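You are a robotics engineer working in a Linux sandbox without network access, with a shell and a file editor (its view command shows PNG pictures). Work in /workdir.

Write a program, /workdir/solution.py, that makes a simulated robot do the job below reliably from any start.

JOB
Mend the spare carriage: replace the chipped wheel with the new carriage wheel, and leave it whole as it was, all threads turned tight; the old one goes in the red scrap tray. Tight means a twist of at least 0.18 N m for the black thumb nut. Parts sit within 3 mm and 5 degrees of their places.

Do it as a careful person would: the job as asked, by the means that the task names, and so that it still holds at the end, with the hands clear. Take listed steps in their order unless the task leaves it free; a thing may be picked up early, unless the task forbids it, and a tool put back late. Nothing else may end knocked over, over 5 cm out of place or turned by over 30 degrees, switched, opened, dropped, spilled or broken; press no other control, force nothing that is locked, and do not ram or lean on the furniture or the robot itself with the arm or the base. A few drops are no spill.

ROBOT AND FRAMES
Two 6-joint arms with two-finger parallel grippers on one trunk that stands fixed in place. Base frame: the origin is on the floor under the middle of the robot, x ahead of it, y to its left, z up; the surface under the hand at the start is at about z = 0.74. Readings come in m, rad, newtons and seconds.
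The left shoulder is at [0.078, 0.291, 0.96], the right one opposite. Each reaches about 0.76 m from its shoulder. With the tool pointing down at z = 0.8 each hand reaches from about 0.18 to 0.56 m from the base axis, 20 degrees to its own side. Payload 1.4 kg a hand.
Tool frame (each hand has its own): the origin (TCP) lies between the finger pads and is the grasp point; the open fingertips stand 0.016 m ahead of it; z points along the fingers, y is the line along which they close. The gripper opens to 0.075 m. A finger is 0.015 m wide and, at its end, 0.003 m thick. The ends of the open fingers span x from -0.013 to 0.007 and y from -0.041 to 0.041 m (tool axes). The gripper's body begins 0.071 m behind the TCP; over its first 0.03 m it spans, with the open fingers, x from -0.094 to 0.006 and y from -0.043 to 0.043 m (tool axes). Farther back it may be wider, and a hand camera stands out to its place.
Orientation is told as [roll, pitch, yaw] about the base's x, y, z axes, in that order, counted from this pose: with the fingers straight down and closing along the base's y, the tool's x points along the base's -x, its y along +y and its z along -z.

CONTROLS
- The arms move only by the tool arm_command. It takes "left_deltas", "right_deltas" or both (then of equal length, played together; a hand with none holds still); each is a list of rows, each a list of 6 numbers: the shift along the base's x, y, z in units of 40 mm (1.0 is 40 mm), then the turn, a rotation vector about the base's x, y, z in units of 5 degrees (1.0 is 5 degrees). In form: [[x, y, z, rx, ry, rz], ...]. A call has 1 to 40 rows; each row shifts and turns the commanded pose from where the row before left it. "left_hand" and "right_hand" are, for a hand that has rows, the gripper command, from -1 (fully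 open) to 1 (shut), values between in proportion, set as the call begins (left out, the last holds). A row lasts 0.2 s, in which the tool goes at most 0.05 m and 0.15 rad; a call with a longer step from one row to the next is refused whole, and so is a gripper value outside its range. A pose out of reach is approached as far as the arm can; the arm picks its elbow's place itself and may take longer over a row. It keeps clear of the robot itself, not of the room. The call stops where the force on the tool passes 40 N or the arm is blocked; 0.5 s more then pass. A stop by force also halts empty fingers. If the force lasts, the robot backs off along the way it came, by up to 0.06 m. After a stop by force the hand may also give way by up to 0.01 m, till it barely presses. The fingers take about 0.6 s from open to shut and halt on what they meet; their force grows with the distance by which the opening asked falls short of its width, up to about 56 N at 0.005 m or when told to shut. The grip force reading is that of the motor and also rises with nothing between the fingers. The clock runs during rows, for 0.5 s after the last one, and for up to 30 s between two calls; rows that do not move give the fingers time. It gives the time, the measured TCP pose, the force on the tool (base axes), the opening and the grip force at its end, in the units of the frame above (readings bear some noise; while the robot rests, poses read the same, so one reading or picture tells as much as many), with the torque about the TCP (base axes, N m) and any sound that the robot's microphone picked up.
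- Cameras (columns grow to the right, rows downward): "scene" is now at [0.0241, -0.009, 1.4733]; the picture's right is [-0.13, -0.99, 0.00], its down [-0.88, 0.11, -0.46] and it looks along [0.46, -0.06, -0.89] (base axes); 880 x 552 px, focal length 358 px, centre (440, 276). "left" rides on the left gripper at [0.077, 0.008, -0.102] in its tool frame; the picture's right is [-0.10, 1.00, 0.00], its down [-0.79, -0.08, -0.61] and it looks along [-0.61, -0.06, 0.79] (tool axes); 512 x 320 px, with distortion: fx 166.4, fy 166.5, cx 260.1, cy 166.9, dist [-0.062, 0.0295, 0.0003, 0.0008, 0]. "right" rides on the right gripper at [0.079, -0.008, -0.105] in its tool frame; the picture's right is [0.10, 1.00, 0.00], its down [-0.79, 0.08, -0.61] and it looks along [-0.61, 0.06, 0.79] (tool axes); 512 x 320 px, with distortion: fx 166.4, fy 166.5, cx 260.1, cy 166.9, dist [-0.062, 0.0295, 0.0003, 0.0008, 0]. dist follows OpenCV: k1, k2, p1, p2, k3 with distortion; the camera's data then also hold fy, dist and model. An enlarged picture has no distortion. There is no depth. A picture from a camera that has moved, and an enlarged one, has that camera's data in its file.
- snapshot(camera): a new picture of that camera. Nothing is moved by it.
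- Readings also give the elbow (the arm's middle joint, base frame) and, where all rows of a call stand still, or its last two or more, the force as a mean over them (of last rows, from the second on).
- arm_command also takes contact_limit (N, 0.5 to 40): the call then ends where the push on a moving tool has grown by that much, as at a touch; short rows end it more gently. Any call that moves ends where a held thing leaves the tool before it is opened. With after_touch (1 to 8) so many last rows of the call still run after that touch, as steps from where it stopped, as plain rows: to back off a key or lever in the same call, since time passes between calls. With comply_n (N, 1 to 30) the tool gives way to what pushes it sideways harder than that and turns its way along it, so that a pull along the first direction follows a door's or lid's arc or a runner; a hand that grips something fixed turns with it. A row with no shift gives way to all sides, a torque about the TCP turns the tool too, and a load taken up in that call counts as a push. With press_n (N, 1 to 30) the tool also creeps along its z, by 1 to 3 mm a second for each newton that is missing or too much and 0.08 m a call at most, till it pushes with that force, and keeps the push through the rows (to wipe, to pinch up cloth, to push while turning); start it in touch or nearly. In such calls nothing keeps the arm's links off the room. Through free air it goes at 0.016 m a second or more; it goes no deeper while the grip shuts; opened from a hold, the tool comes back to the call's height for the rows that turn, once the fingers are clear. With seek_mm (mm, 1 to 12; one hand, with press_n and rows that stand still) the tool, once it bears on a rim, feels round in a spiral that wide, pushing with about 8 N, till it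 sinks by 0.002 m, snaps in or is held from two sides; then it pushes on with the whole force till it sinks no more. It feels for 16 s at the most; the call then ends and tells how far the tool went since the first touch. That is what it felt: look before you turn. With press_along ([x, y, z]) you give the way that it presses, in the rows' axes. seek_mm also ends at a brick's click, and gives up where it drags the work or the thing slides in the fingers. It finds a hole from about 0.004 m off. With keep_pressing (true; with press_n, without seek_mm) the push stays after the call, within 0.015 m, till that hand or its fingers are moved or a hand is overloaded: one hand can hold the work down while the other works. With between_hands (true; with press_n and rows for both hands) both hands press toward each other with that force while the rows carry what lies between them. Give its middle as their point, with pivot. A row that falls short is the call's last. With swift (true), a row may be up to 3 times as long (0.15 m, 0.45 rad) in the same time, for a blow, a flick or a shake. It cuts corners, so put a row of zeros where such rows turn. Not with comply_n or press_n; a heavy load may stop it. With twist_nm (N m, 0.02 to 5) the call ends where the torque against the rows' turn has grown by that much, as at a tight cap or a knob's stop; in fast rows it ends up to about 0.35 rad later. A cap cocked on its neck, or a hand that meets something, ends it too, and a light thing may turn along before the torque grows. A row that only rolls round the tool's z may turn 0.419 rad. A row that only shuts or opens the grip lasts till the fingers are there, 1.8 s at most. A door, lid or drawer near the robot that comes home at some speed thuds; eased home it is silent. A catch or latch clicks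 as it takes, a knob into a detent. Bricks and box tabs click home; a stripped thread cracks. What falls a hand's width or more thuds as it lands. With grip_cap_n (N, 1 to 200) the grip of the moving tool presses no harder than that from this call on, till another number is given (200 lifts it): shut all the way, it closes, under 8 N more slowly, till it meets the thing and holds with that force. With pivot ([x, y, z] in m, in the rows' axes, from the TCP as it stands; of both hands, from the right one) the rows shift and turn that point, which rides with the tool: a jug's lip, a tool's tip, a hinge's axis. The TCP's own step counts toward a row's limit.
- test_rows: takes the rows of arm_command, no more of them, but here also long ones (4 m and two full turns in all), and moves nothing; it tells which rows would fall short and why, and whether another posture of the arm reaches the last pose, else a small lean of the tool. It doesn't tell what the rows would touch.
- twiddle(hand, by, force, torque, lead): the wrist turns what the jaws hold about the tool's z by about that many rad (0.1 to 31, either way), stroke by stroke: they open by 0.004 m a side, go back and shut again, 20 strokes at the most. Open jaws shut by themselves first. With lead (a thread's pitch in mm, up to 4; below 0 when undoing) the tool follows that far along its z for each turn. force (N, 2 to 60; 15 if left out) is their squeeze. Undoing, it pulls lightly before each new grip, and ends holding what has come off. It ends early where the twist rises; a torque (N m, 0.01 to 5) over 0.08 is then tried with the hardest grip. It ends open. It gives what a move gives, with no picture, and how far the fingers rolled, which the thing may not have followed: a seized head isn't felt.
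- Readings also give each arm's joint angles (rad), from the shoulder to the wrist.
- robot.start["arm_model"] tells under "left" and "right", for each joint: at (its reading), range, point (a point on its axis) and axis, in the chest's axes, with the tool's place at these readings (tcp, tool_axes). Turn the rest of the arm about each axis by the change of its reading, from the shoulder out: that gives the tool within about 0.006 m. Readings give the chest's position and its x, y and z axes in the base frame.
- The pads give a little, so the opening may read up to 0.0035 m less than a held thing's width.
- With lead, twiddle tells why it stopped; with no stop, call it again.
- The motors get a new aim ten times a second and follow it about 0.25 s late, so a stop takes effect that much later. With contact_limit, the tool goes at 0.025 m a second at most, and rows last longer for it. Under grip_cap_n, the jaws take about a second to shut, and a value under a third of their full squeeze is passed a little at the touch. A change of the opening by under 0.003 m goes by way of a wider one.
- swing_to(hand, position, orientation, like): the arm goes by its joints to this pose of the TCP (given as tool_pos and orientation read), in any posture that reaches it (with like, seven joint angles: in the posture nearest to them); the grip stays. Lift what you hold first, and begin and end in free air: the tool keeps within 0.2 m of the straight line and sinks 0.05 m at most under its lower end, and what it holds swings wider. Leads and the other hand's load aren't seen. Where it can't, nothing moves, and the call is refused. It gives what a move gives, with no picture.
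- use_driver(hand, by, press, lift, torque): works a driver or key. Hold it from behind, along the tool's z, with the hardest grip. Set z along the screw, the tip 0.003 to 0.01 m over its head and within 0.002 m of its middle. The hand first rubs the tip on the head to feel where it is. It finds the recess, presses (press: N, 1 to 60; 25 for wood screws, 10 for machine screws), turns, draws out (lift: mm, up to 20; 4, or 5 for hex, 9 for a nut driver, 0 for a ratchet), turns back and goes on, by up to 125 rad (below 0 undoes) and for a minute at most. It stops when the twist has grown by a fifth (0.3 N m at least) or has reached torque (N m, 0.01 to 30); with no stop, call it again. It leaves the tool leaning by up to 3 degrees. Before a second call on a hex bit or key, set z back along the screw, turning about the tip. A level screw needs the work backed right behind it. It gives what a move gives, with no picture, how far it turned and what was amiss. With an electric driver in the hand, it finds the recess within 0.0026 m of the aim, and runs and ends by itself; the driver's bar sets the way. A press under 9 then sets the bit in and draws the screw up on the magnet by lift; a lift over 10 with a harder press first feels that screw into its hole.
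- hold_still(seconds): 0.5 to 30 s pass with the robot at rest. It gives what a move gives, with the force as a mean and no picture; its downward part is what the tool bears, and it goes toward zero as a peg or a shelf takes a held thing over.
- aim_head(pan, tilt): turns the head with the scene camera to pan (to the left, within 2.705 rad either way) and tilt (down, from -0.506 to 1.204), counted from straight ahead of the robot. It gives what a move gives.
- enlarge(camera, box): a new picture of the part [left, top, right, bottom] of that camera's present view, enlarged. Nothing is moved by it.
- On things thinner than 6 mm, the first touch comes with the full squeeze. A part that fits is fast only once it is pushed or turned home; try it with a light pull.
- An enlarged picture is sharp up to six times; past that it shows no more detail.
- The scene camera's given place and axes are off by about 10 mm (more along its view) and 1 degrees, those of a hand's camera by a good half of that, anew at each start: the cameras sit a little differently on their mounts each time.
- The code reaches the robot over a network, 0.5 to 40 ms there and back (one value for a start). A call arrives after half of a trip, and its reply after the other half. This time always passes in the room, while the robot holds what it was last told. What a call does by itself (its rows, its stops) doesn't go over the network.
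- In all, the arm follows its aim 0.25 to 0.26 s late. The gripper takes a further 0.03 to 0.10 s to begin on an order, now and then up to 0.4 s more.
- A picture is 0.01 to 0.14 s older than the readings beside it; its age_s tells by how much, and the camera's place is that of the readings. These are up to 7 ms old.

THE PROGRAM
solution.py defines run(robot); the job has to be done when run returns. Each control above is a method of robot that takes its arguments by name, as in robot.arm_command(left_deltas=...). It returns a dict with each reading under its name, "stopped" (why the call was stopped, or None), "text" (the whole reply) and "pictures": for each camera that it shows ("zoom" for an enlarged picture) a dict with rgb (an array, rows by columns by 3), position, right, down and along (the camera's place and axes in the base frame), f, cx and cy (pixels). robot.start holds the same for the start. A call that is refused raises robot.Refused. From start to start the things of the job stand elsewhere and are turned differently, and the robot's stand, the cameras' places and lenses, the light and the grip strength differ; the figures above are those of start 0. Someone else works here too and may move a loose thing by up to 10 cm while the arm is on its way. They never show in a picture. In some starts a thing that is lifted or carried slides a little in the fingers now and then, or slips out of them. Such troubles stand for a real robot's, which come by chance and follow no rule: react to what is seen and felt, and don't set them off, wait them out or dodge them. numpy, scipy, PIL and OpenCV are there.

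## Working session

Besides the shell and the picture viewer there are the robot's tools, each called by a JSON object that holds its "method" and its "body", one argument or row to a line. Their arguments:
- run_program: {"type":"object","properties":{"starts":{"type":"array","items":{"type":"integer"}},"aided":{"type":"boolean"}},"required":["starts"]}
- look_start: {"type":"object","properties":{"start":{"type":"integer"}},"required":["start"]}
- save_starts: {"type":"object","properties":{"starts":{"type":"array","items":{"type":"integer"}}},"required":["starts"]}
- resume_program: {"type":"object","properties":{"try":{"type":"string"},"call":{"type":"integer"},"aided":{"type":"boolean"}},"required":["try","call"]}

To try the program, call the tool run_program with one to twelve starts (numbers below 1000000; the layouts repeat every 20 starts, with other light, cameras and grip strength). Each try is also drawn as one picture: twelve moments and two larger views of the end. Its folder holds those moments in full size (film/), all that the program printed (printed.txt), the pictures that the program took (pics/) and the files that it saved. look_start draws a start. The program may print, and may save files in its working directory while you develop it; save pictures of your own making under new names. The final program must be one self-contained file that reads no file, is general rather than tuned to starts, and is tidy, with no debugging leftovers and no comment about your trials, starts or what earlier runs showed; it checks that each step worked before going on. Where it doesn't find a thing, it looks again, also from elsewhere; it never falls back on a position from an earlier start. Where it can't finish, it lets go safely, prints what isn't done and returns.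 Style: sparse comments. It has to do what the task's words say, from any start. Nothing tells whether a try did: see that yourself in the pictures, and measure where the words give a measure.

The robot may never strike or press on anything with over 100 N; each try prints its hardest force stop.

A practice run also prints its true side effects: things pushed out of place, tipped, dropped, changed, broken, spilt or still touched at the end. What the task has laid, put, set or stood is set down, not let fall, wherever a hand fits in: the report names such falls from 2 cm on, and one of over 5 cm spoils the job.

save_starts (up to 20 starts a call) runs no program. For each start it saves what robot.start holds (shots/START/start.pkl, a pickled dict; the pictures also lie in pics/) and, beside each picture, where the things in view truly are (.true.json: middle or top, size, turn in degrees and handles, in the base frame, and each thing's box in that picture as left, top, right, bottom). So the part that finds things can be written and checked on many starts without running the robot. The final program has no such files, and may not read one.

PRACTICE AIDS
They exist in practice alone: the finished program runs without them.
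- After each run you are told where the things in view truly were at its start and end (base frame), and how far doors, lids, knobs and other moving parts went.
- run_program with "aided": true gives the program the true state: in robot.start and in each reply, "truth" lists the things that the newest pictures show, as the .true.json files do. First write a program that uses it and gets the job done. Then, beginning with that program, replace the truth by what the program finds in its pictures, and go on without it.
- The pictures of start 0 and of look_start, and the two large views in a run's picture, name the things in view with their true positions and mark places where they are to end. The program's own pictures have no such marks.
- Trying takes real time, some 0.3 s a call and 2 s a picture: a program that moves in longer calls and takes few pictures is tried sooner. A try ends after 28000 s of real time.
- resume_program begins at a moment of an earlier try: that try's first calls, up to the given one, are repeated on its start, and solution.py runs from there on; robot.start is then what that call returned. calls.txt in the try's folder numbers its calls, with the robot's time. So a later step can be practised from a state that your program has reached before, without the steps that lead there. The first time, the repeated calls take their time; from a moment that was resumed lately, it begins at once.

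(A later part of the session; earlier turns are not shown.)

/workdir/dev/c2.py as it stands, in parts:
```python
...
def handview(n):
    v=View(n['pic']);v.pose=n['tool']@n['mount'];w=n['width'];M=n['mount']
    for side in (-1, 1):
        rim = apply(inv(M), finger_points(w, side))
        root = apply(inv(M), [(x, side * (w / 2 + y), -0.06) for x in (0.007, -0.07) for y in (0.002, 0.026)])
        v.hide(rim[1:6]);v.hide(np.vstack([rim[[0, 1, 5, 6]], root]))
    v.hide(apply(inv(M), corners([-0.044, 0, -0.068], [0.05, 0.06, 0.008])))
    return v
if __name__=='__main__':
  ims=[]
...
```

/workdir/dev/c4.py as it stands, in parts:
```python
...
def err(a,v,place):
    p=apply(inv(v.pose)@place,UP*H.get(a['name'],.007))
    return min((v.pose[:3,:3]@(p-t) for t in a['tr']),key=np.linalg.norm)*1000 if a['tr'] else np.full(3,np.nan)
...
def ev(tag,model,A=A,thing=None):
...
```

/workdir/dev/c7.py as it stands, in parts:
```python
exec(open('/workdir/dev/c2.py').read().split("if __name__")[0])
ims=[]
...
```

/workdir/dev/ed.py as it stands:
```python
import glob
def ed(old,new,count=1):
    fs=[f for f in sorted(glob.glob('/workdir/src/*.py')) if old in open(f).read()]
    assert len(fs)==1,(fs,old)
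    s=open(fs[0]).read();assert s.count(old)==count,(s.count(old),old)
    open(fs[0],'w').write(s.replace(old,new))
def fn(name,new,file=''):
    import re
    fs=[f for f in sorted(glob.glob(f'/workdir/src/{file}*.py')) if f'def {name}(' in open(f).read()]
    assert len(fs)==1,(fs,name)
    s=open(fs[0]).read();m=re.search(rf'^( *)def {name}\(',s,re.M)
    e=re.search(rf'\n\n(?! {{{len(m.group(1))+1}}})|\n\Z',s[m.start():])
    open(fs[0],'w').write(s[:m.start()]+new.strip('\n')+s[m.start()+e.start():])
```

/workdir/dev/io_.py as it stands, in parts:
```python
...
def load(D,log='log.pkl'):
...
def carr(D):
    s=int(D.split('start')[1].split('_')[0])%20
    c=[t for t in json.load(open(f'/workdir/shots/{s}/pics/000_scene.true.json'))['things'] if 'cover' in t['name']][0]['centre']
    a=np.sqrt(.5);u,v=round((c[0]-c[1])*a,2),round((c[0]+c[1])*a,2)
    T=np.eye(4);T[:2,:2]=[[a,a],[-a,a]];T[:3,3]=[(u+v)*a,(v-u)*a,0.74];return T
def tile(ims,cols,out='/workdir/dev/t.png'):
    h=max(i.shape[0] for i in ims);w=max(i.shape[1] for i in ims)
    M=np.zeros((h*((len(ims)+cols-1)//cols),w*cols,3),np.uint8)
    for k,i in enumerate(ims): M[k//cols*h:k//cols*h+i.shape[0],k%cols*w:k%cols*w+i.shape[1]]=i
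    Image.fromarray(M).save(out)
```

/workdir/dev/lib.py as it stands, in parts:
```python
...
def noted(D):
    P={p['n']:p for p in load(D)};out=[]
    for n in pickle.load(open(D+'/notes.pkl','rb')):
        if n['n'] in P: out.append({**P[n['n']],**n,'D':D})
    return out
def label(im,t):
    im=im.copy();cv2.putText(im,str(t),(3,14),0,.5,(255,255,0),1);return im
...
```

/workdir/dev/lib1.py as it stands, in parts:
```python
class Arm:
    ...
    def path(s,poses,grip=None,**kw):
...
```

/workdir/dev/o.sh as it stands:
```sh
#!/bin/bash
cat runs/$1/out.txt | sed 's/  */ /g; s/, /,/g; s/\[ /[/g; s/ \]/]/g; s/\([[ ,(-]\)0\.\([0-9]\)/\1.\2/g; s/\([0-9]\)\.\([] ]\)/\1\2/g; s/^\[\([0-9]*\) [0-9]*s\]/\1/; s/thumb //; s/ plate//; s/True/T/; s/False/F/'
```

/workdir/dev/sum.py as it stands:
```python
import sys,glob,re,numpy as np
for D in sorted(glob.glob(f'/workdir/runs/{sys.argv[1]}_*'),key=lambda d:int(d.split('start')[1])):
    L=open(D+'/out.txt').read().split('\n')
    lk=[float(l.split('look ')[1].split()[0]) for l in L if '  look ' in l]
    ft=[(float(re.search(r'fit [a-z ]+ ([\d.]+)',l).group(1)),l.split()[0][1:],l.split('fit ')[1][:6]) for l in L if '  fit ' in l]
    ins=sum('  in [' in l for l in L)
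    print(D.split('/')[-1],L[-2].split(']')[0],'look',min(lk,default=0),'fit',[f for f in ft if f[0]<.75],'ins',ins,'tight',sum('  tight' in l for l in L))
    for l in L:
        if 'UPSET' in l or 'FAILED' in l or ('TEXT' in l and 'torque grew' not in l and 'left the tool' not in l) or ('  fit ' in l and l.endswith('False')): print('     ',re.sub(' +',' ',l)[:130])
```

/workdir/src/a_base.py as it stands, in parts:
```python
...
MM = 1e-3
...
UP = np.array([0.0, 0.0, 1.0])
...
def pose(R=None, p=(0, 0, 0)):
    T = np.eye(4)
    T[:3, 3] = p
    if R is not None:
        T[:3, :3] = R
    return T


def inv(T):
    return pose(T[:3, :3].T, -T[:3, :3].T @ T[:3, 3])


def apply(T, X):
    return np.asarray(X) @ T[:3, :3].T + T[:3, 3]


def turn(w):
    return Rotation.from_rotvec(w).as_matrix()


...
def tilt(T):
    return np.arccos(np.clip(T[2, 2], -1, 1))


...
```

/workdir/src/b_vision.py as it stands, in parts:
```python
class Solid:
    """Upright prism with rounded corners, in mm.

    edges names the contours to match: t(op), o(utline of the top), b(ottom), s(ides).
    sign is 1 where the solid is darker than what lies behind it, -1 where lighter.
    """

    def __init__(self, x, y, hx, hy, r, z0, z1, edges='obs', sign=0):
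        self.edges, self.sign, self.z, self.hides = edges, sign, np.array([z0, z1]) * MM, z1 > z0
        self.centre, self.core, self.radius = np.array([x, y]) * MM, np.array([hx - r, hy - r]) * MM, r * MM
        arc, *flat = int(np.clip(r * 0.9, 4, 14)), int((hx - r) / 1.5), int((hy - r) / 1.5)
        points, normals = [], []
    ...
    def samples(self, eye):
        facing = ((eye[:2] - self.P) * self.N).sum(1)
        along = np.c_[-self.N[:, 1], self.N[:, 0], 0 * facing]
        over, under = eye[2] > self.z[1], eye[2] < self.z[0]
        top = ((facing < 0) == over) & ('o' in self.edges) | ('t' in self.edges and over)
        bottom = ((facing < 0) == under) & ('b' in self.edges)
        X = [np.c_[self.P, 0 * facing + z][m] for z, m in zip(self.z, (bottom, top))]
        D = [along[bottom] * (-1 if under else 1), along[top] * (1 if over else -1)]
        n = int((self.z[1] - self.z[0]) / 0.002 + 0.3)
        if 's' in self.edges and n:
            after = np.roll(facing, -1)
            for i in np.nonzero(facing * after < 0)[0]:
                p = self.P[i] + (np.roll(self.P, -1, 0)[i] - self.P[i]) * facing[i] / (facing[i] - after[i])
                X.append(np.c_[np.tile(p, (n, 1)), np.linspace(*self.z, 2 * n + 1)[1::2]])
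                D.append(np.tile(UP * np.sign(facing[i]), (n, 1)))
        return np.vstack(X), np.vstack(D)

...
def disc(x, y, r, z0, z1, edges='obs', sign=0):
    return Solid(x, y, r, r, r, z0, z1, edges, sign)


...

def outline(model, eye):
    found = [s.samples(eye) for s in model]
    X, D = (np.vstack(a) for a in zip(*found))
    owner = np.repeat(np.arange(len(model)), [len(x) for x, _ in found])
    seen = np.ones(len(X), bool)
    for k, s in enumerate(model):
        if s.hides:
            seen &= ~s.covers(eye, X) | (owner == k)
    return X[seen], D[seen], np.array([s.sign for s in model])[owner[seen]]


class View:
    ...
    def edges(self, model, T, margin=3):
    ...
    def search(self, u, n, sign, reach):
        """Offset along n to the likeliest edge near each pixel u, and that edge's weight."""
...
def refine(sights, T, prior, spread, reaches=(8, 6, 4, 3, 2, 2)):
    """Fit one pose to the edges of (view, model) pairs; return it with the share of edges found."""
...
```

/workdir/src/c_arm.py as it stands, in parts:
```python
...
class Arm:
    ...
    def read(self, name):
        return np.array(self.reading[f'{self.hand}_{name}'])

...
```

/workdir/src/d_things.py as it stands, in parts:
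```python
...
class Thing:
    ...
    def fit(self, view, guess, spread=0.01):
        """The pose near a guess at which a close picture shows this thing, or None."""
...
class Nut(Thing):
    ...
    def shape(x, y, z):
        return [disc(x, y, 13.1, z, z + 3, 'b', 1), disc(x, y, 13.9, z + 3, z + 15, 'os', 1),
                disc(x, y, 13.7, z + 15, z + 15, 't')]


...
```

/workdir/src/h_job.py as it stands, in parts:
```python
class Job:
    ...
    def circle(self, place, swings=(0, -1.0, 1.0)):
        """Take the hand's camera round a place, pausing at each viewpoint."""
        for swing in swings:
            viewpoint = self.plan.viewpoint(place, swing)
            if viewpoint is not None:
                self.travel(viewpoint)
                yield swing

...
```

```bash
cd /workdir && sed -i "s/ or ('  fit ' in l and l.endswith('False'))//" dev/sum.py && sed -i 's/if f\[0\]<.75/if f[0]<.66/' dev/sum.py && python3 dev/sum.py 016; bash dev/o.sh 016_start21 | grep -A24 'STEP screw' | head -30; cat > dev/tr.py <<'E'
exec(open('/workdir/dev/lib.py').read())
D,a,b,nm=sys.argv[1],int(sys.argv[2]),int(sys.argv[3]),sys.argv[4]
L=pickle.load(open(f'/workdir/runs/{D}/log.pkl','rb'))
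for n,name,kw,e,last in L[a-1:b]:
    p=np.array(last['left_tool_pos']);T=[t for t in e.get('truth') or [] if nm in t['name'] and 'centre' in t]
    if name=='arm_command' and T:
        t=min(T,key=lambda t:np.linalg.norm(p-t['centre']))
        print(n,f"r{len(kw['left_deltas'])}",*(apply(inv(carr(D)),t['centre'])*1000).round().astype(int),f"t{t['tilt']} y{t['yaw']:.0f} F",*np.round(last['left_contact_force']).astype(int),f"w{last['left_gripper_width']*1000:.0f}",end='; ')
print()
E
grep -h started runs/01[236]*/out.txt | awk '{printf "%s ",$4}'
```

```text
016_start0 [442 995s look 0.89 fit [(0.0, '274', 'thumb '), (0.0, '277', 'thumb '), (0.0, '279', 'thumb ')] ins 14 tight 2
      [274 582s] UPSET the thumb nut has moved
016_start6 [506 1086s look 0.8 fit [] ins 10 tight 2
      [178 410s] UPSET stopped in row 18 (left hand): the held thing left the tool; the commanded pose is now the measured one
016_start11 [459 1018s look 0.89 fit [] ins 11 tight 2
016_start13 [644 1328s look 0.86 fit [(0.14, '260', 'chippe'), (0.61, '377', 'thumb '), (0.29, '393', 'thumb '), (0.29, '396', 'thumb '), (0.38, '398', 'thumb ')] ins 14 tight 2
      [327 661s] UPSET the collar does not go on
      [393 773s] UPSET the thumb nut has moved
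016_start18 [482 1040s look 0.89 fit [(0.47, '201', 'chippe')] ins 11 tight 2
016_start21 [470 917s look 0.9 fit [] ins 16 tight 0
      [350 705s] UPSET the nut has not caught its thread
      [362 725s] UPSET the nut has not caught its thread
      [388 772s] UPSET the nut has not caught its thread
      [400 792s] UPSET the nut has not caught its thread
      [427 839s] UPSET the nut has not caught its thread
      [439 860s] UPSET the nut has not caught its thread
      [466 907s] UPSET the nut has not caught its thread
      [467 908s] FAILED the thumb nut did not get to its place Traceback (most recent call last):
016_start23 [438 988s look 0.9 fit [] ins 10 tight 2
016_start28 [465 1039s look 0.89 fit [] ins 14 tight 2
      [237 535s] UPSET the collar does not go on
331 STEP screw a nut tight
333 fit nut .97 [2.9 .3 -1.3 -0 .6 1.3] T
333 at nut F [426.6 404.5 737.5] err [.4 5 -2.2] tilt 0
337 landed [-2.1 -.1 -2.2] [-1.7 -1.7 1.8]
338 gripped .0257
341 look .93 [-.2 .5 .8 3.2 -.2 -5.4]
342 fit nut .76 [-1.6 .9 1.1 -.3 -.4 -0] T
342 in hand err [-1.4 1.6 1.9] tilt 1
347 in [-.2 -1 2.4] [-2 1.7 1.9]
349 started 9.2 [-.1 1 20.2] .0257
350 pulled 21.569707823728038 [.1 -.5 -1]
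350 UPSET the nut has not caught its thread
353 look .94 [-.2 .2 -.3 .3 .3 -.3]
354 fit nut .75 [0 -.1 -.1 -.3 -0 -0] T
354 in hand err [-1.7 1.7 1.9] tilt 1
359 in [1.3 .3 2.2] [-.5 .3 4.9]
361 started 8.8 [-1.2 .8 18.9] .0257
362 pulled 19.350081818514433 [-.5 .2 -.2]
362 UPSET the nut has not caught its thread
365 fit nut .84 [.1 .2 -.1 .2 -0 0] T
365 in hand err [-2.4 5 -1.3] tilt 1
366 down [-1.4 -1 .5] [.2 -.2 .4]
370 fit nut .87 [1.5 1.7 -.7 .8 .2 -1.6] T
370 at nut F [424.1 404.7 738.8] err [-.1 4.2 -.9] tilt 0
372 fit nut .91 [-.8 1.6 -.4 .6 .3 1.2] T
7.2 7.6 6.8 7.8 7.9 7.1 7.9 7.4 6.9 7.9 7.5 7.4 7.4 7.0 7.3 7.0 7.1 7.8 7.2 7.2 7.6 7.3 7.3 8.0 7.8 7.9 7.5 7.4 7.0 7.2 7.3 7.2 7.4 7.1 8.3 7.1 7.1 7.8 8.0 7.5 7.2 7.0 8.2 7.6 9.2 8.8 9.8 9.0 9.1 9.5 9.1 6.7 7.4 7.7 7.9 8.7 7.7 
```

```bash
cd /workdir && python3 dev/tr.py 016_start21 343 362 'thumb'; grep -h 'in hand err' runs/016_start21/out.txt | tail -9 | cut -d']' -f2,3 | tr '\n' ' '; cat > dev/c17.py <<'E'
exec(open('/workdir/dev/c2.py').read().split("if __name__")[0])
ims=[]
for a in sys.argv[1:]:
  D,ns=a.split(':');N={n['n']:n for n in noted('/workdir/runs/'+D)}
  for k in ns.split(','):
    n=N[int(k)];v=handview(n);nut=Nut();g=n['tool']@n['hold']
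    p=nut.fit(v,g,.004);T=inv(v.pose)@p
    X,u,nn,s=v.edges(nut.model,T);off,w=v.search(u,nn,s,2)
    im=cv2.resize(np.clip(255*(v.rgb/255.)**.6,0,255).astype(np.uint8),None,fx=2,fy=2,interpolation=cv2.INTER_CUBIC)
    for uu,o,ww in zip(u,off,w): cv2.circle(im,tuple(int(a) for a in (uu*2+.5).round()),1,(0,255,0) if abs(o)<1.2 and ww>.5 else (255,255,0) if abs(o)<1.2 else (255,0,0),-1)
    ims.append(label(im[100:540,260:760],f'{D} {k} lean {np.pi-tilt(n["tool"]):.2f}'))
tile(ims,3)
E
python3 dev/c17.py 016_start21:342,365 016_start13:377
```

```text
343 r10 53 0 89 t1 y-69 F -1 -1 0 w26; 344 r10 51 0 88 t1 y-68 F 1 0 0 w26; 345 r10 52 -1 92 t1 y-69 F -1 1 -1 w26; 346 r5 52 -1 78 t1 y-69 F -1 0 2 w26; 347 r1 52 -1 78 t1 y-69 F -2 2 2 w26; 348 r9 52 -4 78 t1 y-120 F -3 1 2 w26; 349 r2 52 -2 88 t1 y-120 F 1 -1 0 w26; 350 r2 52 -2 99 t1 y-120 F 0 0 -1 w26; 351 r4 52 -2 117 t1 y-120 F -1 1 0 w26; 352 r18 52 0 99 t1 y-69 F 0 0 0 w26; 355 r10 52 0 92 t1 y-68 F -2 1 0 w26; 356 r10 53 0 92 t1 y-69 F -1 1 0 w26; 357 r10 51 -2 89 t1 y-68 F -2 2 -1 w26; 358 r4 54 -1 79 t1 y-69 F 1 -1 0 w26; 359 r1 53 0 78 t1 y-69 F 0 0 5 w26; 360 r9 54 -4 78 t1 y-120 F -3 1 2 w26; 361 r2 51 -3 88 t1 y-120 F -2 1 0 w26; 362 r2 51 -3 96 t1 y-120 F 0 0 0 w26; 
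    in hand err [-2.4  5.  -1.3] tilt 1     in hand err [-1.6  1.3  1.9] tilt 1     in hand err [-2.2  1.3  2.1] tilt 1     in hand err [-3.1  5.7 -1.1] tilt 0     in hand err [-1.   1.1  1.5] tilt 1     in hand err [-1.1  1.3  1.3] tilt 1     in hand err [-3.5  5.3 -0.4] tilt 1     in hand err [-1.8  1.4  2.1] tilt 1     in hand err [-3.1  4.9 -0.7] tilt 1 
```

View /workdir/dev/t.png

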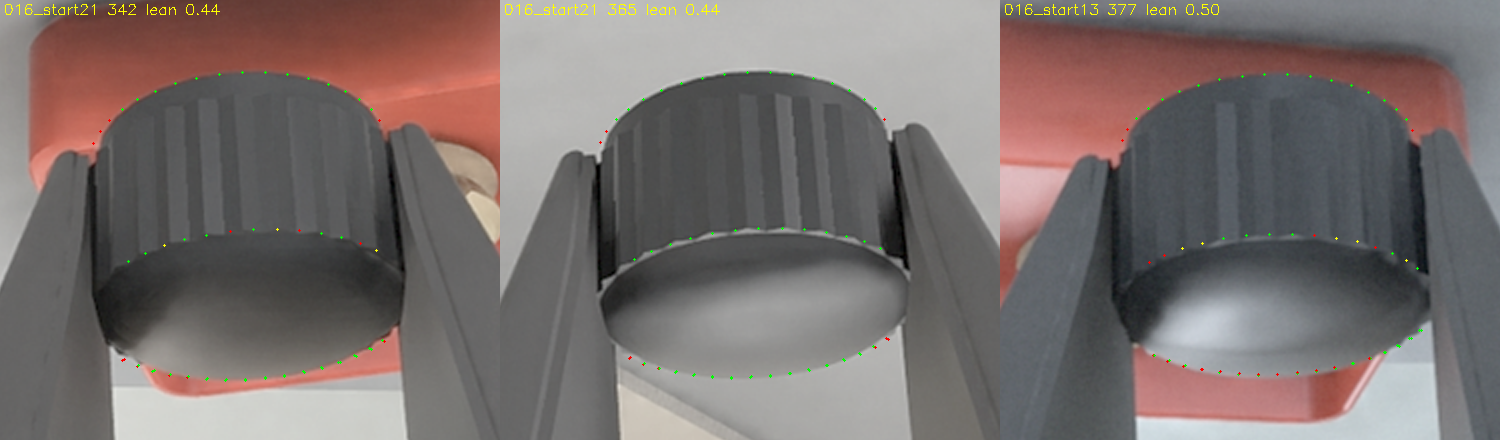

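```bash
cd /workdir && python3 - <<'E'
exec(open('dev/ed.py').read())
ed('''def outline(model, eye):''','''class Dome:
    """Upper half of a flattened ball, in mm."""
    hides, sign = False, 0

    def __init__(self, x, y, z, r, height):
        self.centre, self.scale = np.array([x, y, z]) * MM, np.array([r, r, height]) * MM

    def samples(self, eye):
        e = (eye - self.centre) / self.scale
        side = np.cross(UP, e) / np.linalg.norm(e[:2])
        spokes = turn(np.linspace(0.07, 3.07, 30)[:, None] * e / np.linalg.norm(e)) @ side
        return self.centre + (e / (e @ e) + spokes * np.sqrt(abs(1 - 1 / (e @ e)))) * self.scale, np.cross(e, spokes) * self.scale


def outline(model, eye):''')
E
python3 dev/c3.py | grep nut; cat > dev/c18.py <<'E'
exec(open('/workdir/dev/c4.py').read().split("\nif __name__")[0])
B=[]
for a in A:
    a['v']=v=handview(a['n']);p=Nut().fit(v,a['g'],.004 if a['n']['tag']=='held' else .01);v.channels=None
    if p is not None and a['tr'] and (a['n']['tag']=='held' or a['exact']) and (not a['exact'] or np.linalg.norm(err(a,v,p))<5):
        d=v.pose[:3,3]-p[:3,3];a['p']=p;a['d']=d/np.linalg.norm(d);a['el']=np.degrees(np.arcsin(a['d'][2]));B.append(a)
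held=np.array([a['n']['tag']=='held' for a in B]);el=np.array([a['el'] for a in B]);ex=np.array([a['exact'] for a in B])
G=[held&(el<33),held&(el>=33)&(el<41),held&(el>=41),~held&(el<42),~held&(el>=42)]
print([(g.sum(),(g&ex).sum()) for g in G])
def mk(x): return [disc(0,0,x[0],0,3,'b',1),disc(0,0,x[1],3,x[3],'s',1),disc(0,0,x[2],x[3],x[3],'n'),Dome(0,0,x[6],x[4],x[5])]
_s=Solid.samples
def smp(s,eye):
    if s.edges=='n':
        m=((eye[:2]-s.P)*s.N).sum(1)>0;return np.c_[s.P,np.full(len(m),s.z[1])][m],np.c_[-s.N[:,1],s.N[:,0],0*m][m]
    return _s(s,eye)
Solid.samples=smp
def score(model,show=False):
    R=[]
    for a in B:
        v=a['v'];T=inv(v.pose)@a['p'];T,q=refine([(v,model)],T,inv(v.pose)@a['g'],[.01]*3+[.003,.003,.2],(4,3,2,2))
        R.append((q,err(a,v,v.pose@T)@a['d']))
    R=np.array(R)
    if show: print('q',[round(R[g,0].mean(),2) for g in G],'bias',[round(R[g&ex,1].mean(),2) for g in G],'sd',[round(R[g&ex,1].std(),2) for g in G])
    return np.mean([R[g,0].mean()-.03*(R[g&ex,1]**2).mean() for g in G])
score(Nut().model,1)
x=np.array([13.1,13.9,13.7,15,13.7,2,15]);b=score(mk(x),1)
for st in (.2,.1,.1,.05):
    for i in range(7):
        for sg in (1,-1):
            ok=False
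            while True:
                y=x.copy();y[i]+=sg*st*(3 if i==5 else 1);s=score(mk(y))
                if s<=b: break
                x,b,ok=y,s,True
            if ok: break
    print(x,b)
score(mk(x),1)
E
time python3 dev/c18.py | sed 's/np.float64//g'
```

```text
thumb nut 376 213
[(np.int64(12), np.int64(7)), (np.int64(23), np.int64(14)), (np.int64(72), np.int64(37)), (np.int64(3), np.int64(3)), (np.int64(150), np.int64(150))]
q [(0.76), (0.78), (0.83), (0.72), (0.8)] bias [(2.5), (0.88), (0.34), (0.3), (0.75)] sd [(0.5), (1.08), (0.41), (1.64), (0.63)]
q [(0.82), (0.8), (0.8), (0.9), (0.81)] bias [(1.46), (0.24), (0.08), (1.11), (0.9)] sd [(0.38), (0.86), (0.41), (1.26), (0.67)]
[13.1 14.1 13.7 15.2 13.9  2.  15. ] 0.8156196395389828
[13.1 14.1 13.7 15.2 13.9  2.3 15. ] 0.818891921402713
[13.1 14.1 13.7 15.2 13.9  2.3 15. ] 0.818891921402713
[13.05 14.05 13.65 15.2  13.9   2.45 14.95] 0.8236298497492424
q [(0.88), (0.81), (0.8), (0.91), (0.84)] bias [(0.78), (-0.24), (-0.44), (0.08), (-0.19)] sd [(0.34), (0.89), (0.39), (1.21), (0.69)]
real	2m2.054s
user	1m59.016s
sys	0m2.377s
```

```bash
cd /workdir && python3 - <<'E'
exec(open('dev/ed.py').read())
ed("""        top = ((facing < 0) == over) & ('o' in self.edges) | ('t' in self.edges and over)
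""","""        top = np.where((facing < 0) == over, 'o' in self.edges, 'n' in self.edges) | ('t' in self.edges and over)
""")
ed("t(op), o(utline of the top), b(ottom), s(ides).","t(op), or just its o(uter) or n(ear) half, b(ottom), s(ides).")
ed("""return [disc(x, y, 13.1, z, z + 3, 'b', 1), disc(x, y, 13.9, z + 3, z + 15, 'os', 1),
                disc(x, y, 13.7, z + 15, z + 15, 't')]""","""return [disc(x, y, 13.05, z, z + 3, 'b', 1), disc(x, y, 14.05, z + 3, z + 15.2, 's', 1),
                disc(x, y, 13.65, z + 15.2, z + 15.2, 'n'), Dome(x, y, z + 14.95, 13.9, 2.45)]""")
E
cat > dev/c5.py <<'E'
exec(open('/workdir/dev/c4.py').read().split("\nif __name__")[0])
R=ev('new',None)
for a,r in zip(A,R):
    if r[6]<14 and (np.isnan(r[1]) or r[4] and np.linalg.norm(r[1:4])>2.2): print(a['id'],r)
E
python3 dev/c5.py;  bash dev/o.sh 016_start13 | awk '$1>=376 && $1<=412';python3 dev/tr.py 016_start13 380 392 thumb; python3 dev/c7.py 016_start13:389,393,398,260 016_start18:201
```

```text
new held q [0.6  0.66 0.74 0.82] xy [0.94 1.29 1.74 2.  ] z [-0.97 -0.55  0.06  0.79  1.  ] none 0
new free q [0.   0.73 0.79 0.88] xy [0.65 1.12 1.7  5.57] z [-1.62 -1.12  0.01  0.81  6.  ] none 3
   absent [0.07 0.04 0.09 0.   0.06 0.12 0.   0.07 0.   0.   0.86 0.3  0.48 0.45 0.44]
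('012_start5', 310) [ 0.76  4.51 -3.27  6.    1.    0.    2.14]
('013_start13', 435) [0.2   nan  nan  nan 0.   0.   9.18]
('013_start13', 437) [0.22  nan  nan  nan 0.   0.   9.18]
('013_start16', 311) [0.85 1.47 1.42 1.73 1.   0.   8.6 ]
('016_start0', 283) [0.    nan  nan  nan 0.   0.   2.29]
376 look .95 [-.6 1.2 -.8 -.5 .6 1.4]
377 fit nut .61 [-.2 .2 .2 -.5 .7 -0] T
377 in hand err [-1 1.2 .9] tilt 0
382 in [-.3 .7 1.3] [-.2 1.5 2.2]
384 started 7.2 [3.8 1.5 9.5] .0266
388 fit nut .73 [-9.1 5.8 -13.5 -.1 1 -.1] T
389 look .86 [3.2 -4.2 10.9 -17.9 -39 -4.7]
391 look .87 [-9.9 5 -3.6 3.1 .1 -1]
391 at nut F [453.2 4.9 790.2] err [-16.8 10.6 -19.5] tilt 0
393 fit nut .29 [12.7 -11.8 .9 .1 -.1 .6] T
393 UPSET the nut has moved
396 fit nut .29 [9 -6.8 2.8 -.2 .1 .3] T
398 fit nut .38 [15.6 -10.2 -5.9 -.3 -.9 -.1] T
400 fit nut .71 [-10.1 6.1 6.6 -.1 -1 -.9] T
401 look .9 [9.6 -4.7 2.4 -2.4 .4 .1]
403 look .89 [9.5 -4.6 2.5 -2.9 -1.1 1.9]
403 at nut F [469.3 -5.4 811.2] err [-.6 .7 1.5] tilt 0
409 do 0 7.6 [-3.7 4.1 .8] -.89 .0263 .02 .01
380 r10 50 -1 91 t1 y-47 F 0 0 0 w27; 381 r5 51 -1 80 t0 y-47 F 0 -2 0 w27; 382 r1 50 0 78 t0 y-47 F 0 2 2 w27; 383 r9 50 0 78 t0 y-97 F 2 0 0 w27; 384 r2 50 0 78 t0 y-97 F 2 -1 -6 w27; 385 r1 50 0 78 t0 y-97 F -1 0 -2 w27; 386 r3 50 0 78 t0 y-97 F 1 -1 0 w41; 387 r5 50 0 78 t0 y-97 F 3 -1 1 w41; 392 r18 50 0 78 t0 y-97 F -1 2 0 w45; 
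389 13/pics/438_zoom.png 0.043 [473.63  -1.43 860.05]
393 13/pics/443_zoom.png 0.027 [444.62  10.54 841.82]
398 13/pics/448_zoom.png 0.038 [399.91  47.77 897.85]
260 13/pics/303_zoom.png 0.023 [ 574.33 -140.54  828.54]
201 18/pics/240_zoom.png 0.033 [688.9   27.54 821.03]
```

View /workdir/dev/t.png

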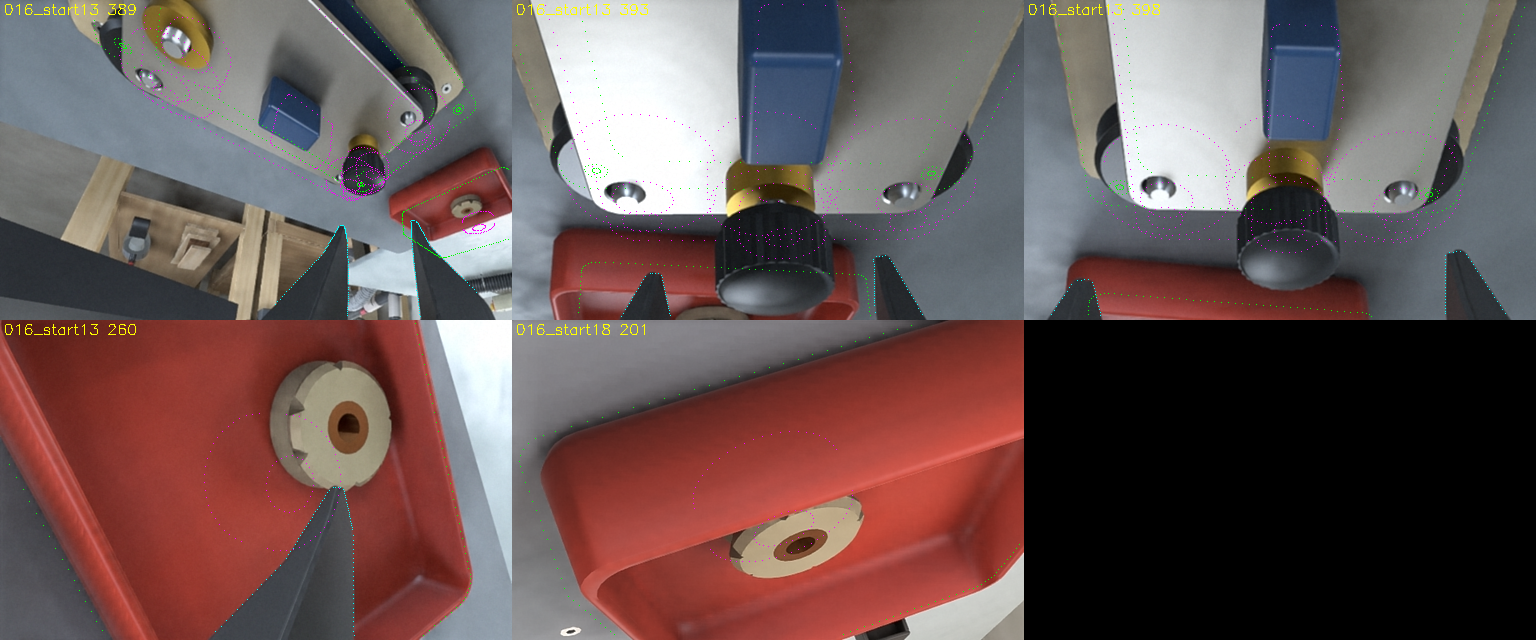

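```bash
cd /workdir && python3 - <<'E'
import pickle
L=pickle.load(open('/workdir/runs/016_start13/log.pkl','rb'))
for n,name,kw,e,last in L[255:260]+L[381:410]:
    if name!='enlarge': print(n,last['time'],last['left_joint angles'][3],end='; ')
E
```

```text
256 534.1 0.777; 257 534.8 0.777; 258 536.1 0.778; 259 537.6 0.791; 382 756.4 1.178; 383 758.8 0.81; 384 759.7 0.784; 385 760.6 0.782; 386 761.9 0.784; 387 763.5 0.545; 390 767.3 0.555; 392 773.0 1.358; 394 774.4 1.337; 395 775.9 1.283; 397 778.7 1.365; 399 781.3 1.22; 402 785.2 1.22; 404 790.5 0.724; 405 792.6 0.822; 406 793.5 0.833; 407 794.8 0.829; 408 796.7 0.834; 409 800.4 0.798; 410 802.8 0.785; 
```

```bash
cd /workdir && cat > dev/c19.py <<'E'
exec(open('dev/lib.py').read())
import collections
S=collections.defaultdict(list)
for D in sorted(glob.glob(f'runs/{sys.argv[1]}_*')):
    if not os.path.exists(D+'/log.pkl'): continue
    O=open(D+'/out.txt').read().split('\n');L=pickle.load(open(D+'/log.pkl','rb'));C=carr(D)
    for i,l in enumerate(O):
        if '  in [' in l and '  in [' not in O[i-1]:
            nm=[x for x in O[:i] if '  fit ' in x][-1].split('fit ')[1][:5];j=i;sh=[]
            while '  in [' in O[j]: sh.append(np.array(O[j].split('[')[2].split(']')[0].split(),float));j+=1
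            k=int(l.split()[0][1:]);last=L[k-1][4];p=np.array(last['left_tool_pos'])
            T=[t for t in L[k-1][3].get('truth') or [] if {'new w':'carriage w'}.get(nm,nm) in t['name']]
            stuck=sum(s[2]>5 for s in sh)
            S[nm].append(stuck)
            if stuck and T:
                t=min(T,key=lambda t:np.linalg.norm(p-t['centre']));c=apply(inv(C),t['centre'])*1000
                print(D[5:8],D[14:],nm[:3],'x%d'%stuck,c[:2].round().astype(int),(C[:3,:3].T@sh[0])[:2].round(1),end='; ')
print()
for k,v in S.items(): print(k,np.bincount(v))
E
python3 dev/c19.py '01[236]'
```

```text
012 15 new x1 [-59 -36] [-0.3 -0.4]; 012 2 col x2 [49 -2] [-0.6 -0.5]; 012 5 col x4 [51  2] [1.3 0.1]; 012 5 col x1 [-53  -2] [-1.9 -0.9]; 013 0 new x1 [-56 -36] [2. 0.]; 013 11 cov x1 [-2 -1] [-1.3 -1.2]; 013 14 new x1 [-56 -35] [1.8 0.1]; 013 14 col x2 [51 -3] [0.5 0.9]; 013 14 col x2 [-50  -2] [0.9 0.5]; 013 17 new x1 [-55 -36] [2.1 0.4]; 013 17 cov x1 [ 0 -2] [-0.8 -0.5]; 013 17 col x2 [52 -1] [2.2 1.1]; 013 17 col x1 [-49  -2] [1.2 0.5]; 013 19 new x1 [-56 -37] [2.2 0.4]; 013 19 col x1 [52 -1] [ 1.1 -0.9]; 013 5 cov x1 [ 1 -2] [1.6 0.4]; 013 9 new x2 [-56 -35] [1.6 0.5]; 013 9 col x3 [51 -2] [ 0.1 -0.9]; 013 9 col x1 [51 -2] [0.3 0.4]; 013 9 col x1 [-49  -1] [1.2 0.5]; 016 0 new x2 [-58 -35] [0. 0.]; 016 0 col x2 [51 -1] [0.4 1.2]; 016 11 col x1 [-50  -2] [ 0.1 -1.1]; 016 13 col x3 [57 -1] [5.7 0.6]; 016 13 col x1 [-52  -1] [-1.   0.3]; 016 18 col x1 [51 -1] [ 1.3 -0.7]; 016 21 col x1 [-48  -1] [ 2.3 -0.1]; 016 28 cov x1 [-2 -2] [-1.3 -1.6]; 016 28 col x3 [51 -2] [0.6 0.4]; 
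new w [14  5  2]
cover [17  4]
colla [28  9  5  3  1]
thumb [58]
```

```bash
cd /workdir && wc -l src/*.py && cat src/a_base.py src/c_arm.py
```

```text
   79 src/a_base.py
  245 src/b_vision.py
  244 src/c_arm.py
  162 src/d_things.py
  105 src/e_bench.py
   94 src/f_plan.py
  110 src/g_wrench.py
  305 src/h_job.py
 1344 total
"""Mend the spare carriage: take it apart, swap the chipped wheel, and build it up again."""
from contextlib import suppress

import cv2
import numpy as np
from scipy.optimize import least_squares
from scipy.spatial.transform import Rotation

MM = 1e-3
TABLE = 0.74
UP = np.array([0.0, 0.0, 1.0])
FINGERS_DOWN = np.diag([-1.0, 1.0, -1.0])


class Failed(Exception):
    """The job can't go on."""


class Upset(Exception):
    """A step went wrong and can be tried again."""


def pose(R=None, p=(0, 0, 0)):
    T = np.eye(4)
    T[:3, 3] = p
    if R is not None:
        T[:3, :3] = R
    return T


def inv(T):
    return pose(T[:3, :3].T, -T[:3, :3].T @ T[:3, 3])


def apply(T, X):
    return np.asarray(X) @ T[:3, :3].T + T[:3, 3]


def turn(w):
    return Rotation.from_rotvec(w).as_matrix()


def rotvec(R):
    return Rotation.from_matrix(R).as_rotvec()


def step(v):
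    return pose(turn(v[3:]), v[:3])


def between(A, B):
    """Shift and turn that lead from pose A to pose B, in their common axes."""
    return np.r_[B[:3, 3] - A[:3, 3], rotvec(B[:3, :3] @ A[:3, :3].T)]


def moved(T, shift=(0, 0, 0), w=(0, 0, 0)):
    return pose(turn(w) @ T[:3, :3], T[:3, 3] + shift)


def heading(v):
    return np.arctan2(v[1], v[0])


def tilt(T):
    return np.arccos(np.clip(T[2, 2], -1, 1))


def spun(angle, p=(0, 0, 0)):
    return pose(turn(UP * angle), p)


def apart(A, B):
    return np.linalg.norm(A[:2, 3] - B[:2, 3])


def attitude(yaw, lean):
    return Rotation.from_euler('yz', [-lean, yaw]).as_matrix() @ FINGERS_DOWN


FINGER = np.array([(6.9, 21.9, -46), (6.5, 7.7, -11.4), (6.5, 2.9, 15.6), (6.5, -0.1, 15.6), (-5.6, -0.1, 14.8),
                   (-24.1, 0.5, -5.35), (-44.85, 1.85, -30)]) * MM
JOINTS = [0, 1, 3, 4, 5, 6]
DRAG = np.array([4, 12, 11, 8, 5, 7]) * 1e-3
STIFFNESS = np.array([80, 80, 80, 10, 10, 10])
SHAKE = np.array([10, 36, -30, 18, 10, 15]) * 1e-3
BENT = 0.72  # with the elbow straighter than this, the hand strays from its readings


def finger_points(width, side):
    return (FINGER + [0, width / 2, 0]) * [1, side, 1]


def finger_model(width):
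    rims = [finger_points(width, side)[::side] for side in (-1, 1)]
    return [Line(a, b) for rim in rims for a, b in zip(rim, rim[1:])]


def box_points(centre, half):
    axes = [np.linspace(-1, 1, int(h / 0.007) + 2) for h in half]
    X = np.stack(np.meshgrid(*axes), -1).reshape(-1, 3)
    return centre + X[np.abs(X).max(1) == 1] * half


class Arm:
    """One arm, addressed in true poses: its joint errors are learnt from what its camera sees."""

    def __init__(self, robot, hand):
        self.robot, self.hand, self.reading = robot, hand, robot.start
        model = robot.start['arm_model'][hand]
        chest = pose(Rotation.from_matrix(np.array(robot.start['chest axes']).T).as_matrix(),
                     robot.start['chest position'])
        self.zero, self.limits = np.array(model['at'])[JOINTS], np.array(model['range'])[JOINTS]
        self.points = apply(chest, np.array(model['point'])[JOINTS])
        self.axes = np.array(model['axis'])[JOINTS] @ chest[:3, :3].T
        self.axes /= np.linalg.norm(self.axes, axis=1)[:, None]
        self.home = chest @ pose(Rotation.from_matrix(np.array(model['tool_axes']).T).as_matrix(), model['tcp'])
        self.base = self.points[0]
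        self.q = self.aim = self.solve(self.read_pose(), self.zero)
        self.mount = inv(self.read_pose()) @ camera_pose(robot.start['pictures'][hand])
        self.offsets, self.shift, self.fixes = np.zeros(6), np.zeros(3), []
        self.nudge = np.zeros(6)

    def read(self, name):
        return np.array(self.reading[f'{self.hand}_{name}'])

    def read_pose(self):
        R = Rotation.from_euler('xyz', self.read('orientation')).as_matrix()
        return pose(R @ FINGERS_DOWN, self.read('tool_pos'))

    @property
    def width(self):
        return float(self.read('gripper_width'))

    def forward(self, q):
        T, axes, points = np.eye(4), [], []
        turns = turn(self.axes * (q - self.zero)[:, None])
        for axis, point, R in zip(self.axes, self.points, turns):
            axes.append(T[:3, :3] @ axis)
            points.append(apply(T, point))
            T = T @ pose(R, point - R @ point)
        T = T @ self.home
        return T, np.c_[np.cross(axes, T[:3, 3] - np.array(points)), axes].T

    def solve(self, T, q):
        for _ in range(40):
            now, J = self.forward(q)
            error = between(now, T)
            if np.abs(error).max() < 1e-6:
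                return q
            dq = np.linalg.solve(J.T @ J + 1e-6 * np.eye(6), J.T @ error)
            q = q + dq * min(1, 0.3 / np.abs(dq).max())
            q[2] = max(q[2], 0.02)
        return None

    def joints_for(self, T, near=None):
        q = self.solve(moved(T, -self.shift - self.nudge[:3], -self.nudge[3:]),
                       (self.q if near is None else near) + self.offsets)
        return None if q is None else q - self.offsets

    def joints_near(self, T, near):
        """Joints for a pose on the way, drawn in a little where the arm would be too short."""
        for share in np.linspace(0, 0.3, 12) ** 2:
            q = self.joints_for(moved(T, (self.base - T[:3, 3]) * [share, share, 0]), near)
            if q is not None and q[2] > BENT - 0.13:
                return q
        raise Upset('a place is out of reach')

    def pose_at(self, q):
        return moved(self.forward(q + self.offsets)[0], self.shift + self.nudge[:3], self.nudge[3:])

    def bend(self, T):
        """The elbow's angle with the tool at this pose; 0 where the arm can't get there."""
        wrist = apply(T @ inv(self.home), self.points[3])
        if np.linalg.norm(wrist - np.r_[self.base[:2], self.points[1, 2]]) > 0.545:
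            return 0.0
        q = self.joints_for(T, self.zero)
        inside = q is not None and (q > self.limits[:, 0] + 0.06).all() and (q < self.limits[:, 1] - 0.06).all()
        return q[2] if inside else 0.0

    def hull(self, width):
        """Points on the fingers, the gripper's body and the camera, in the tool's frame."""
        rims = [finger_points(width, side) for side in (-1, 1)]
        fingers = [np.linspace(a, b, 5) for rim in rims for a, b in zip(rim, rim[1:])]
        return np.vstack([*fingers, box_points([-0.044, 0, -0.086], [0.055, 0.048, 0.02]),
                          box_points([-0.044, 0, -0.16], [0.04, 0.04, 0.05]),
                          apply(self.mount, box_points([0, 0, -0.012], [0.032, 0.026, 0.017]))])

    @property
    def tool(self):
        return self.pose_at(self.q)

    @property
    def camera(self):
        return self.tool @ self.mount

    def learn(self, tool):
        """Take in the true pose of the tool as it stands."""
        self.fixes = self.fixes[-39:] + [(self.q, tool)]
        spread = np.array([0.02, 0.012, 0.012, 0.06, 0.06, 0.06, 0.025, 0.025, 0.01])
        noise = np.array([0.6] * 3 + [3.0] * 3) * 1e-3 * len(self.fixes) ** 0.25

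        def misfit(x, q, T):
            return between(moved(self.forward(q + x[:6])[0], x[6:]), T)

        fit = least_squares(lambda y: np.concatenate([y] + [misfit(y * spread, *f) / noise for f in self.fixes]),
                            np.r_[self.offsets, self.shift] / spread, loss='soft_l1', f_scale=3, max_nfev=8)
        x = fit.x * spread
        self.offsets, self.shift = x[:6], x[6:]
        self.nudge = misfit(x, self.q, tool)

    def call(self, name, **options):
        self.reading = getattr(self.robot, name)(**options)
        q = self.read('joint angles')[JOINTS]
        fine = self.solve(self.read_pose(), q)
        self.q = q if fine is None else fine
        return self.reading

    def send(self, path, width=None, **options):
        """Play a list of joint aims, one for each row."""
        if width is not None:
            options[f'{self.hand}_hand'] = float(np.clip(1 - 2 * width / 0.075, -1, 1))
        for k in range(0, len(path), 40):
            part = [self.aim] + list(path[k:k + 40])
            poses = [self.forward(q)[0] for q in part]
            unit = np.r_[[0.04] * 3, [np.radians(5)] * 3]
            options[f'{self.hand}_deltas'] = [(between(a, b) / unit).tolist() for a, b in zip(poses, poses[1:])]
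            reply = self.call('arm_command', **options)
            self.aim = part[-1]
            if reply['stopped'] or 'out of reach' in reply['text']:
                self.aim = self.q
                raise Upset(reply['stopped'] or 'the arm fell short')

    def route(self, goals, pace=0.03, swing=0.11):
        """Joint path along straight lines through the goals, easing in and out."""
        q, here, path = self.q, self.tool, []
        for goal in goals:
            way = between(here, goal)
            n = int(np.ceil(max(np.linalg.norm(way[:3]) / pace, np.linalg.norm(way[3:]) / swing, 1e-6)))
            for s in np.clip((np.arange(n + 1) + 0.5) / n, 0, 1):
                q = self.joints_near(moved(here, s * way[:3], s * way[3:]), q)
                path.append(q)
            here = goal
        return path

    def led(self, path):
        """The same path, with each joint aimed ahead by what its friction holds it back."""
        lead, out = np.clip(self.aim - self.q, -DRAG, DRAG), []
        for a, b in zip([self.q] + path, path):
            lead = np.clip(lead + 4 * (b - a), -DRAG, DRAG)
            out.append(b + lead)
        return out

    def pressing(self, path, force):
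        """The aims that lead the tool along a path while it pushes straight down."""
        return [q - self.forward(q)[1][2] * force / STIFFNESS for q in self.led(path)]

    @staticmethod
    def shaken(q):
        """A dying shake frees the joints from friction and leaves them at q."""
        return [q + SHAKE * a * (-1) ** k for k, a in enumerate(np.linspace(1, 0.25, 8))] + [q]

    def move(self, *goals, width=None, pace=0.03):
        self.send(self.led(self.route(goals, pace)), width)

    def settle(self, goal, within=0.001, tries=3):
        """Go to a pose in free air, precisely."""
        for _ in range(tries):
            path = self.route([goal])
            self.send(path[:-1] + self.shaken(path[-1]))
            miss = np.linalg.norm(between(self.tool, goal)[:3] * [1, 1, 0.7])
            self.aim = self.aim + (self.q - self.aim) * (0.8 if miss > 0.006 else 0.5)
            if miss < within:
                break

    def land(self, goal, tries=3):
        """Come down to a pose, pushing a little where friction holds the arm up; return the height left."""
        self.move(goal, pace=0.005)
        for _ in range(tries):
            miss = between(self.tool, goal)[:3]
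            if miss[2] < -0.001:
                self.send([self.aim + (self.joints_for(goal) - self.q) * min(1, 0.003 / np.linalg.norm(miss))])
        return self.tool[2, 3] - goal[2, 3]

    def grip(self, width, rows=3, **options):
        self.send([self.aim] * rows, width, **options)

    def let_go(self, width):
        self.send([self.q])
        self.grip(width)

    def stand_aside(self):
        side = np.sign(self.base[1])
        self.move(pose(attitude(0.85 * side, 0), [0.2, 0.46 * side, 1.0]))

    def picture(self, points, border=6, most=5.5):
        view = close_up(self.robot, self.hand, apply(inv(self.camera), points), border, most)
        view.pose = self.camera
        for side in (-1, 1):
            rim = apply(inv(self.mount), finger_points(self.width, side))
            root = apply(inv(self.mount), [(x, side * (self.width / 2 + y), -0.06)
                                           for x in (0.007, -0.07) for y in (0.002, 0.026)])
            view.hide(rim[1:6])
            view.hide(np.vstack([rim[[0, 1, 5, 6]], root]))
        view.hide(apply(inv(self.mount), corners([-0.044, 0, -0.068], [0.05, 0.06, 0.008])))
        return view

    def find_mount(self):
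        """Measure where the camera sits on the hand, from the outline of the fingers."""
        sights, prior = [], inv(self.mount)
        for width in (0.075, 0.03):
            self.grip(width)
            tips = np.vstack([finger_points(0.075, side)[1:6] for side in (-1, 1)] + [[0, 0, -0.03]])
            sights.append((close_up(self.robot, self.hand, apply(prior, tips), 24), finger_model(self.width)))
        guesses = [moved(prior, np.array([x, y, z]) * MM) for x in (-7, 0, 7) for y in (-7, 0, 7)
                   for z in (-18, -12, -6, 0, 6, 12, 18)]
        starts = [T for view, model in sights for T in view.scan(model, guesses, 36)]
        T, quality = max((refine(sights, T, prior, [0.004] * 3 + [0.003] * 3, (12, 8, 6, 4, 3, 2, 2)) for T in starts),
                         key=lambda fit: fit[1])
        if quality > 0.75:
            self.mount = inv(T)
        return quality > 0.75
```

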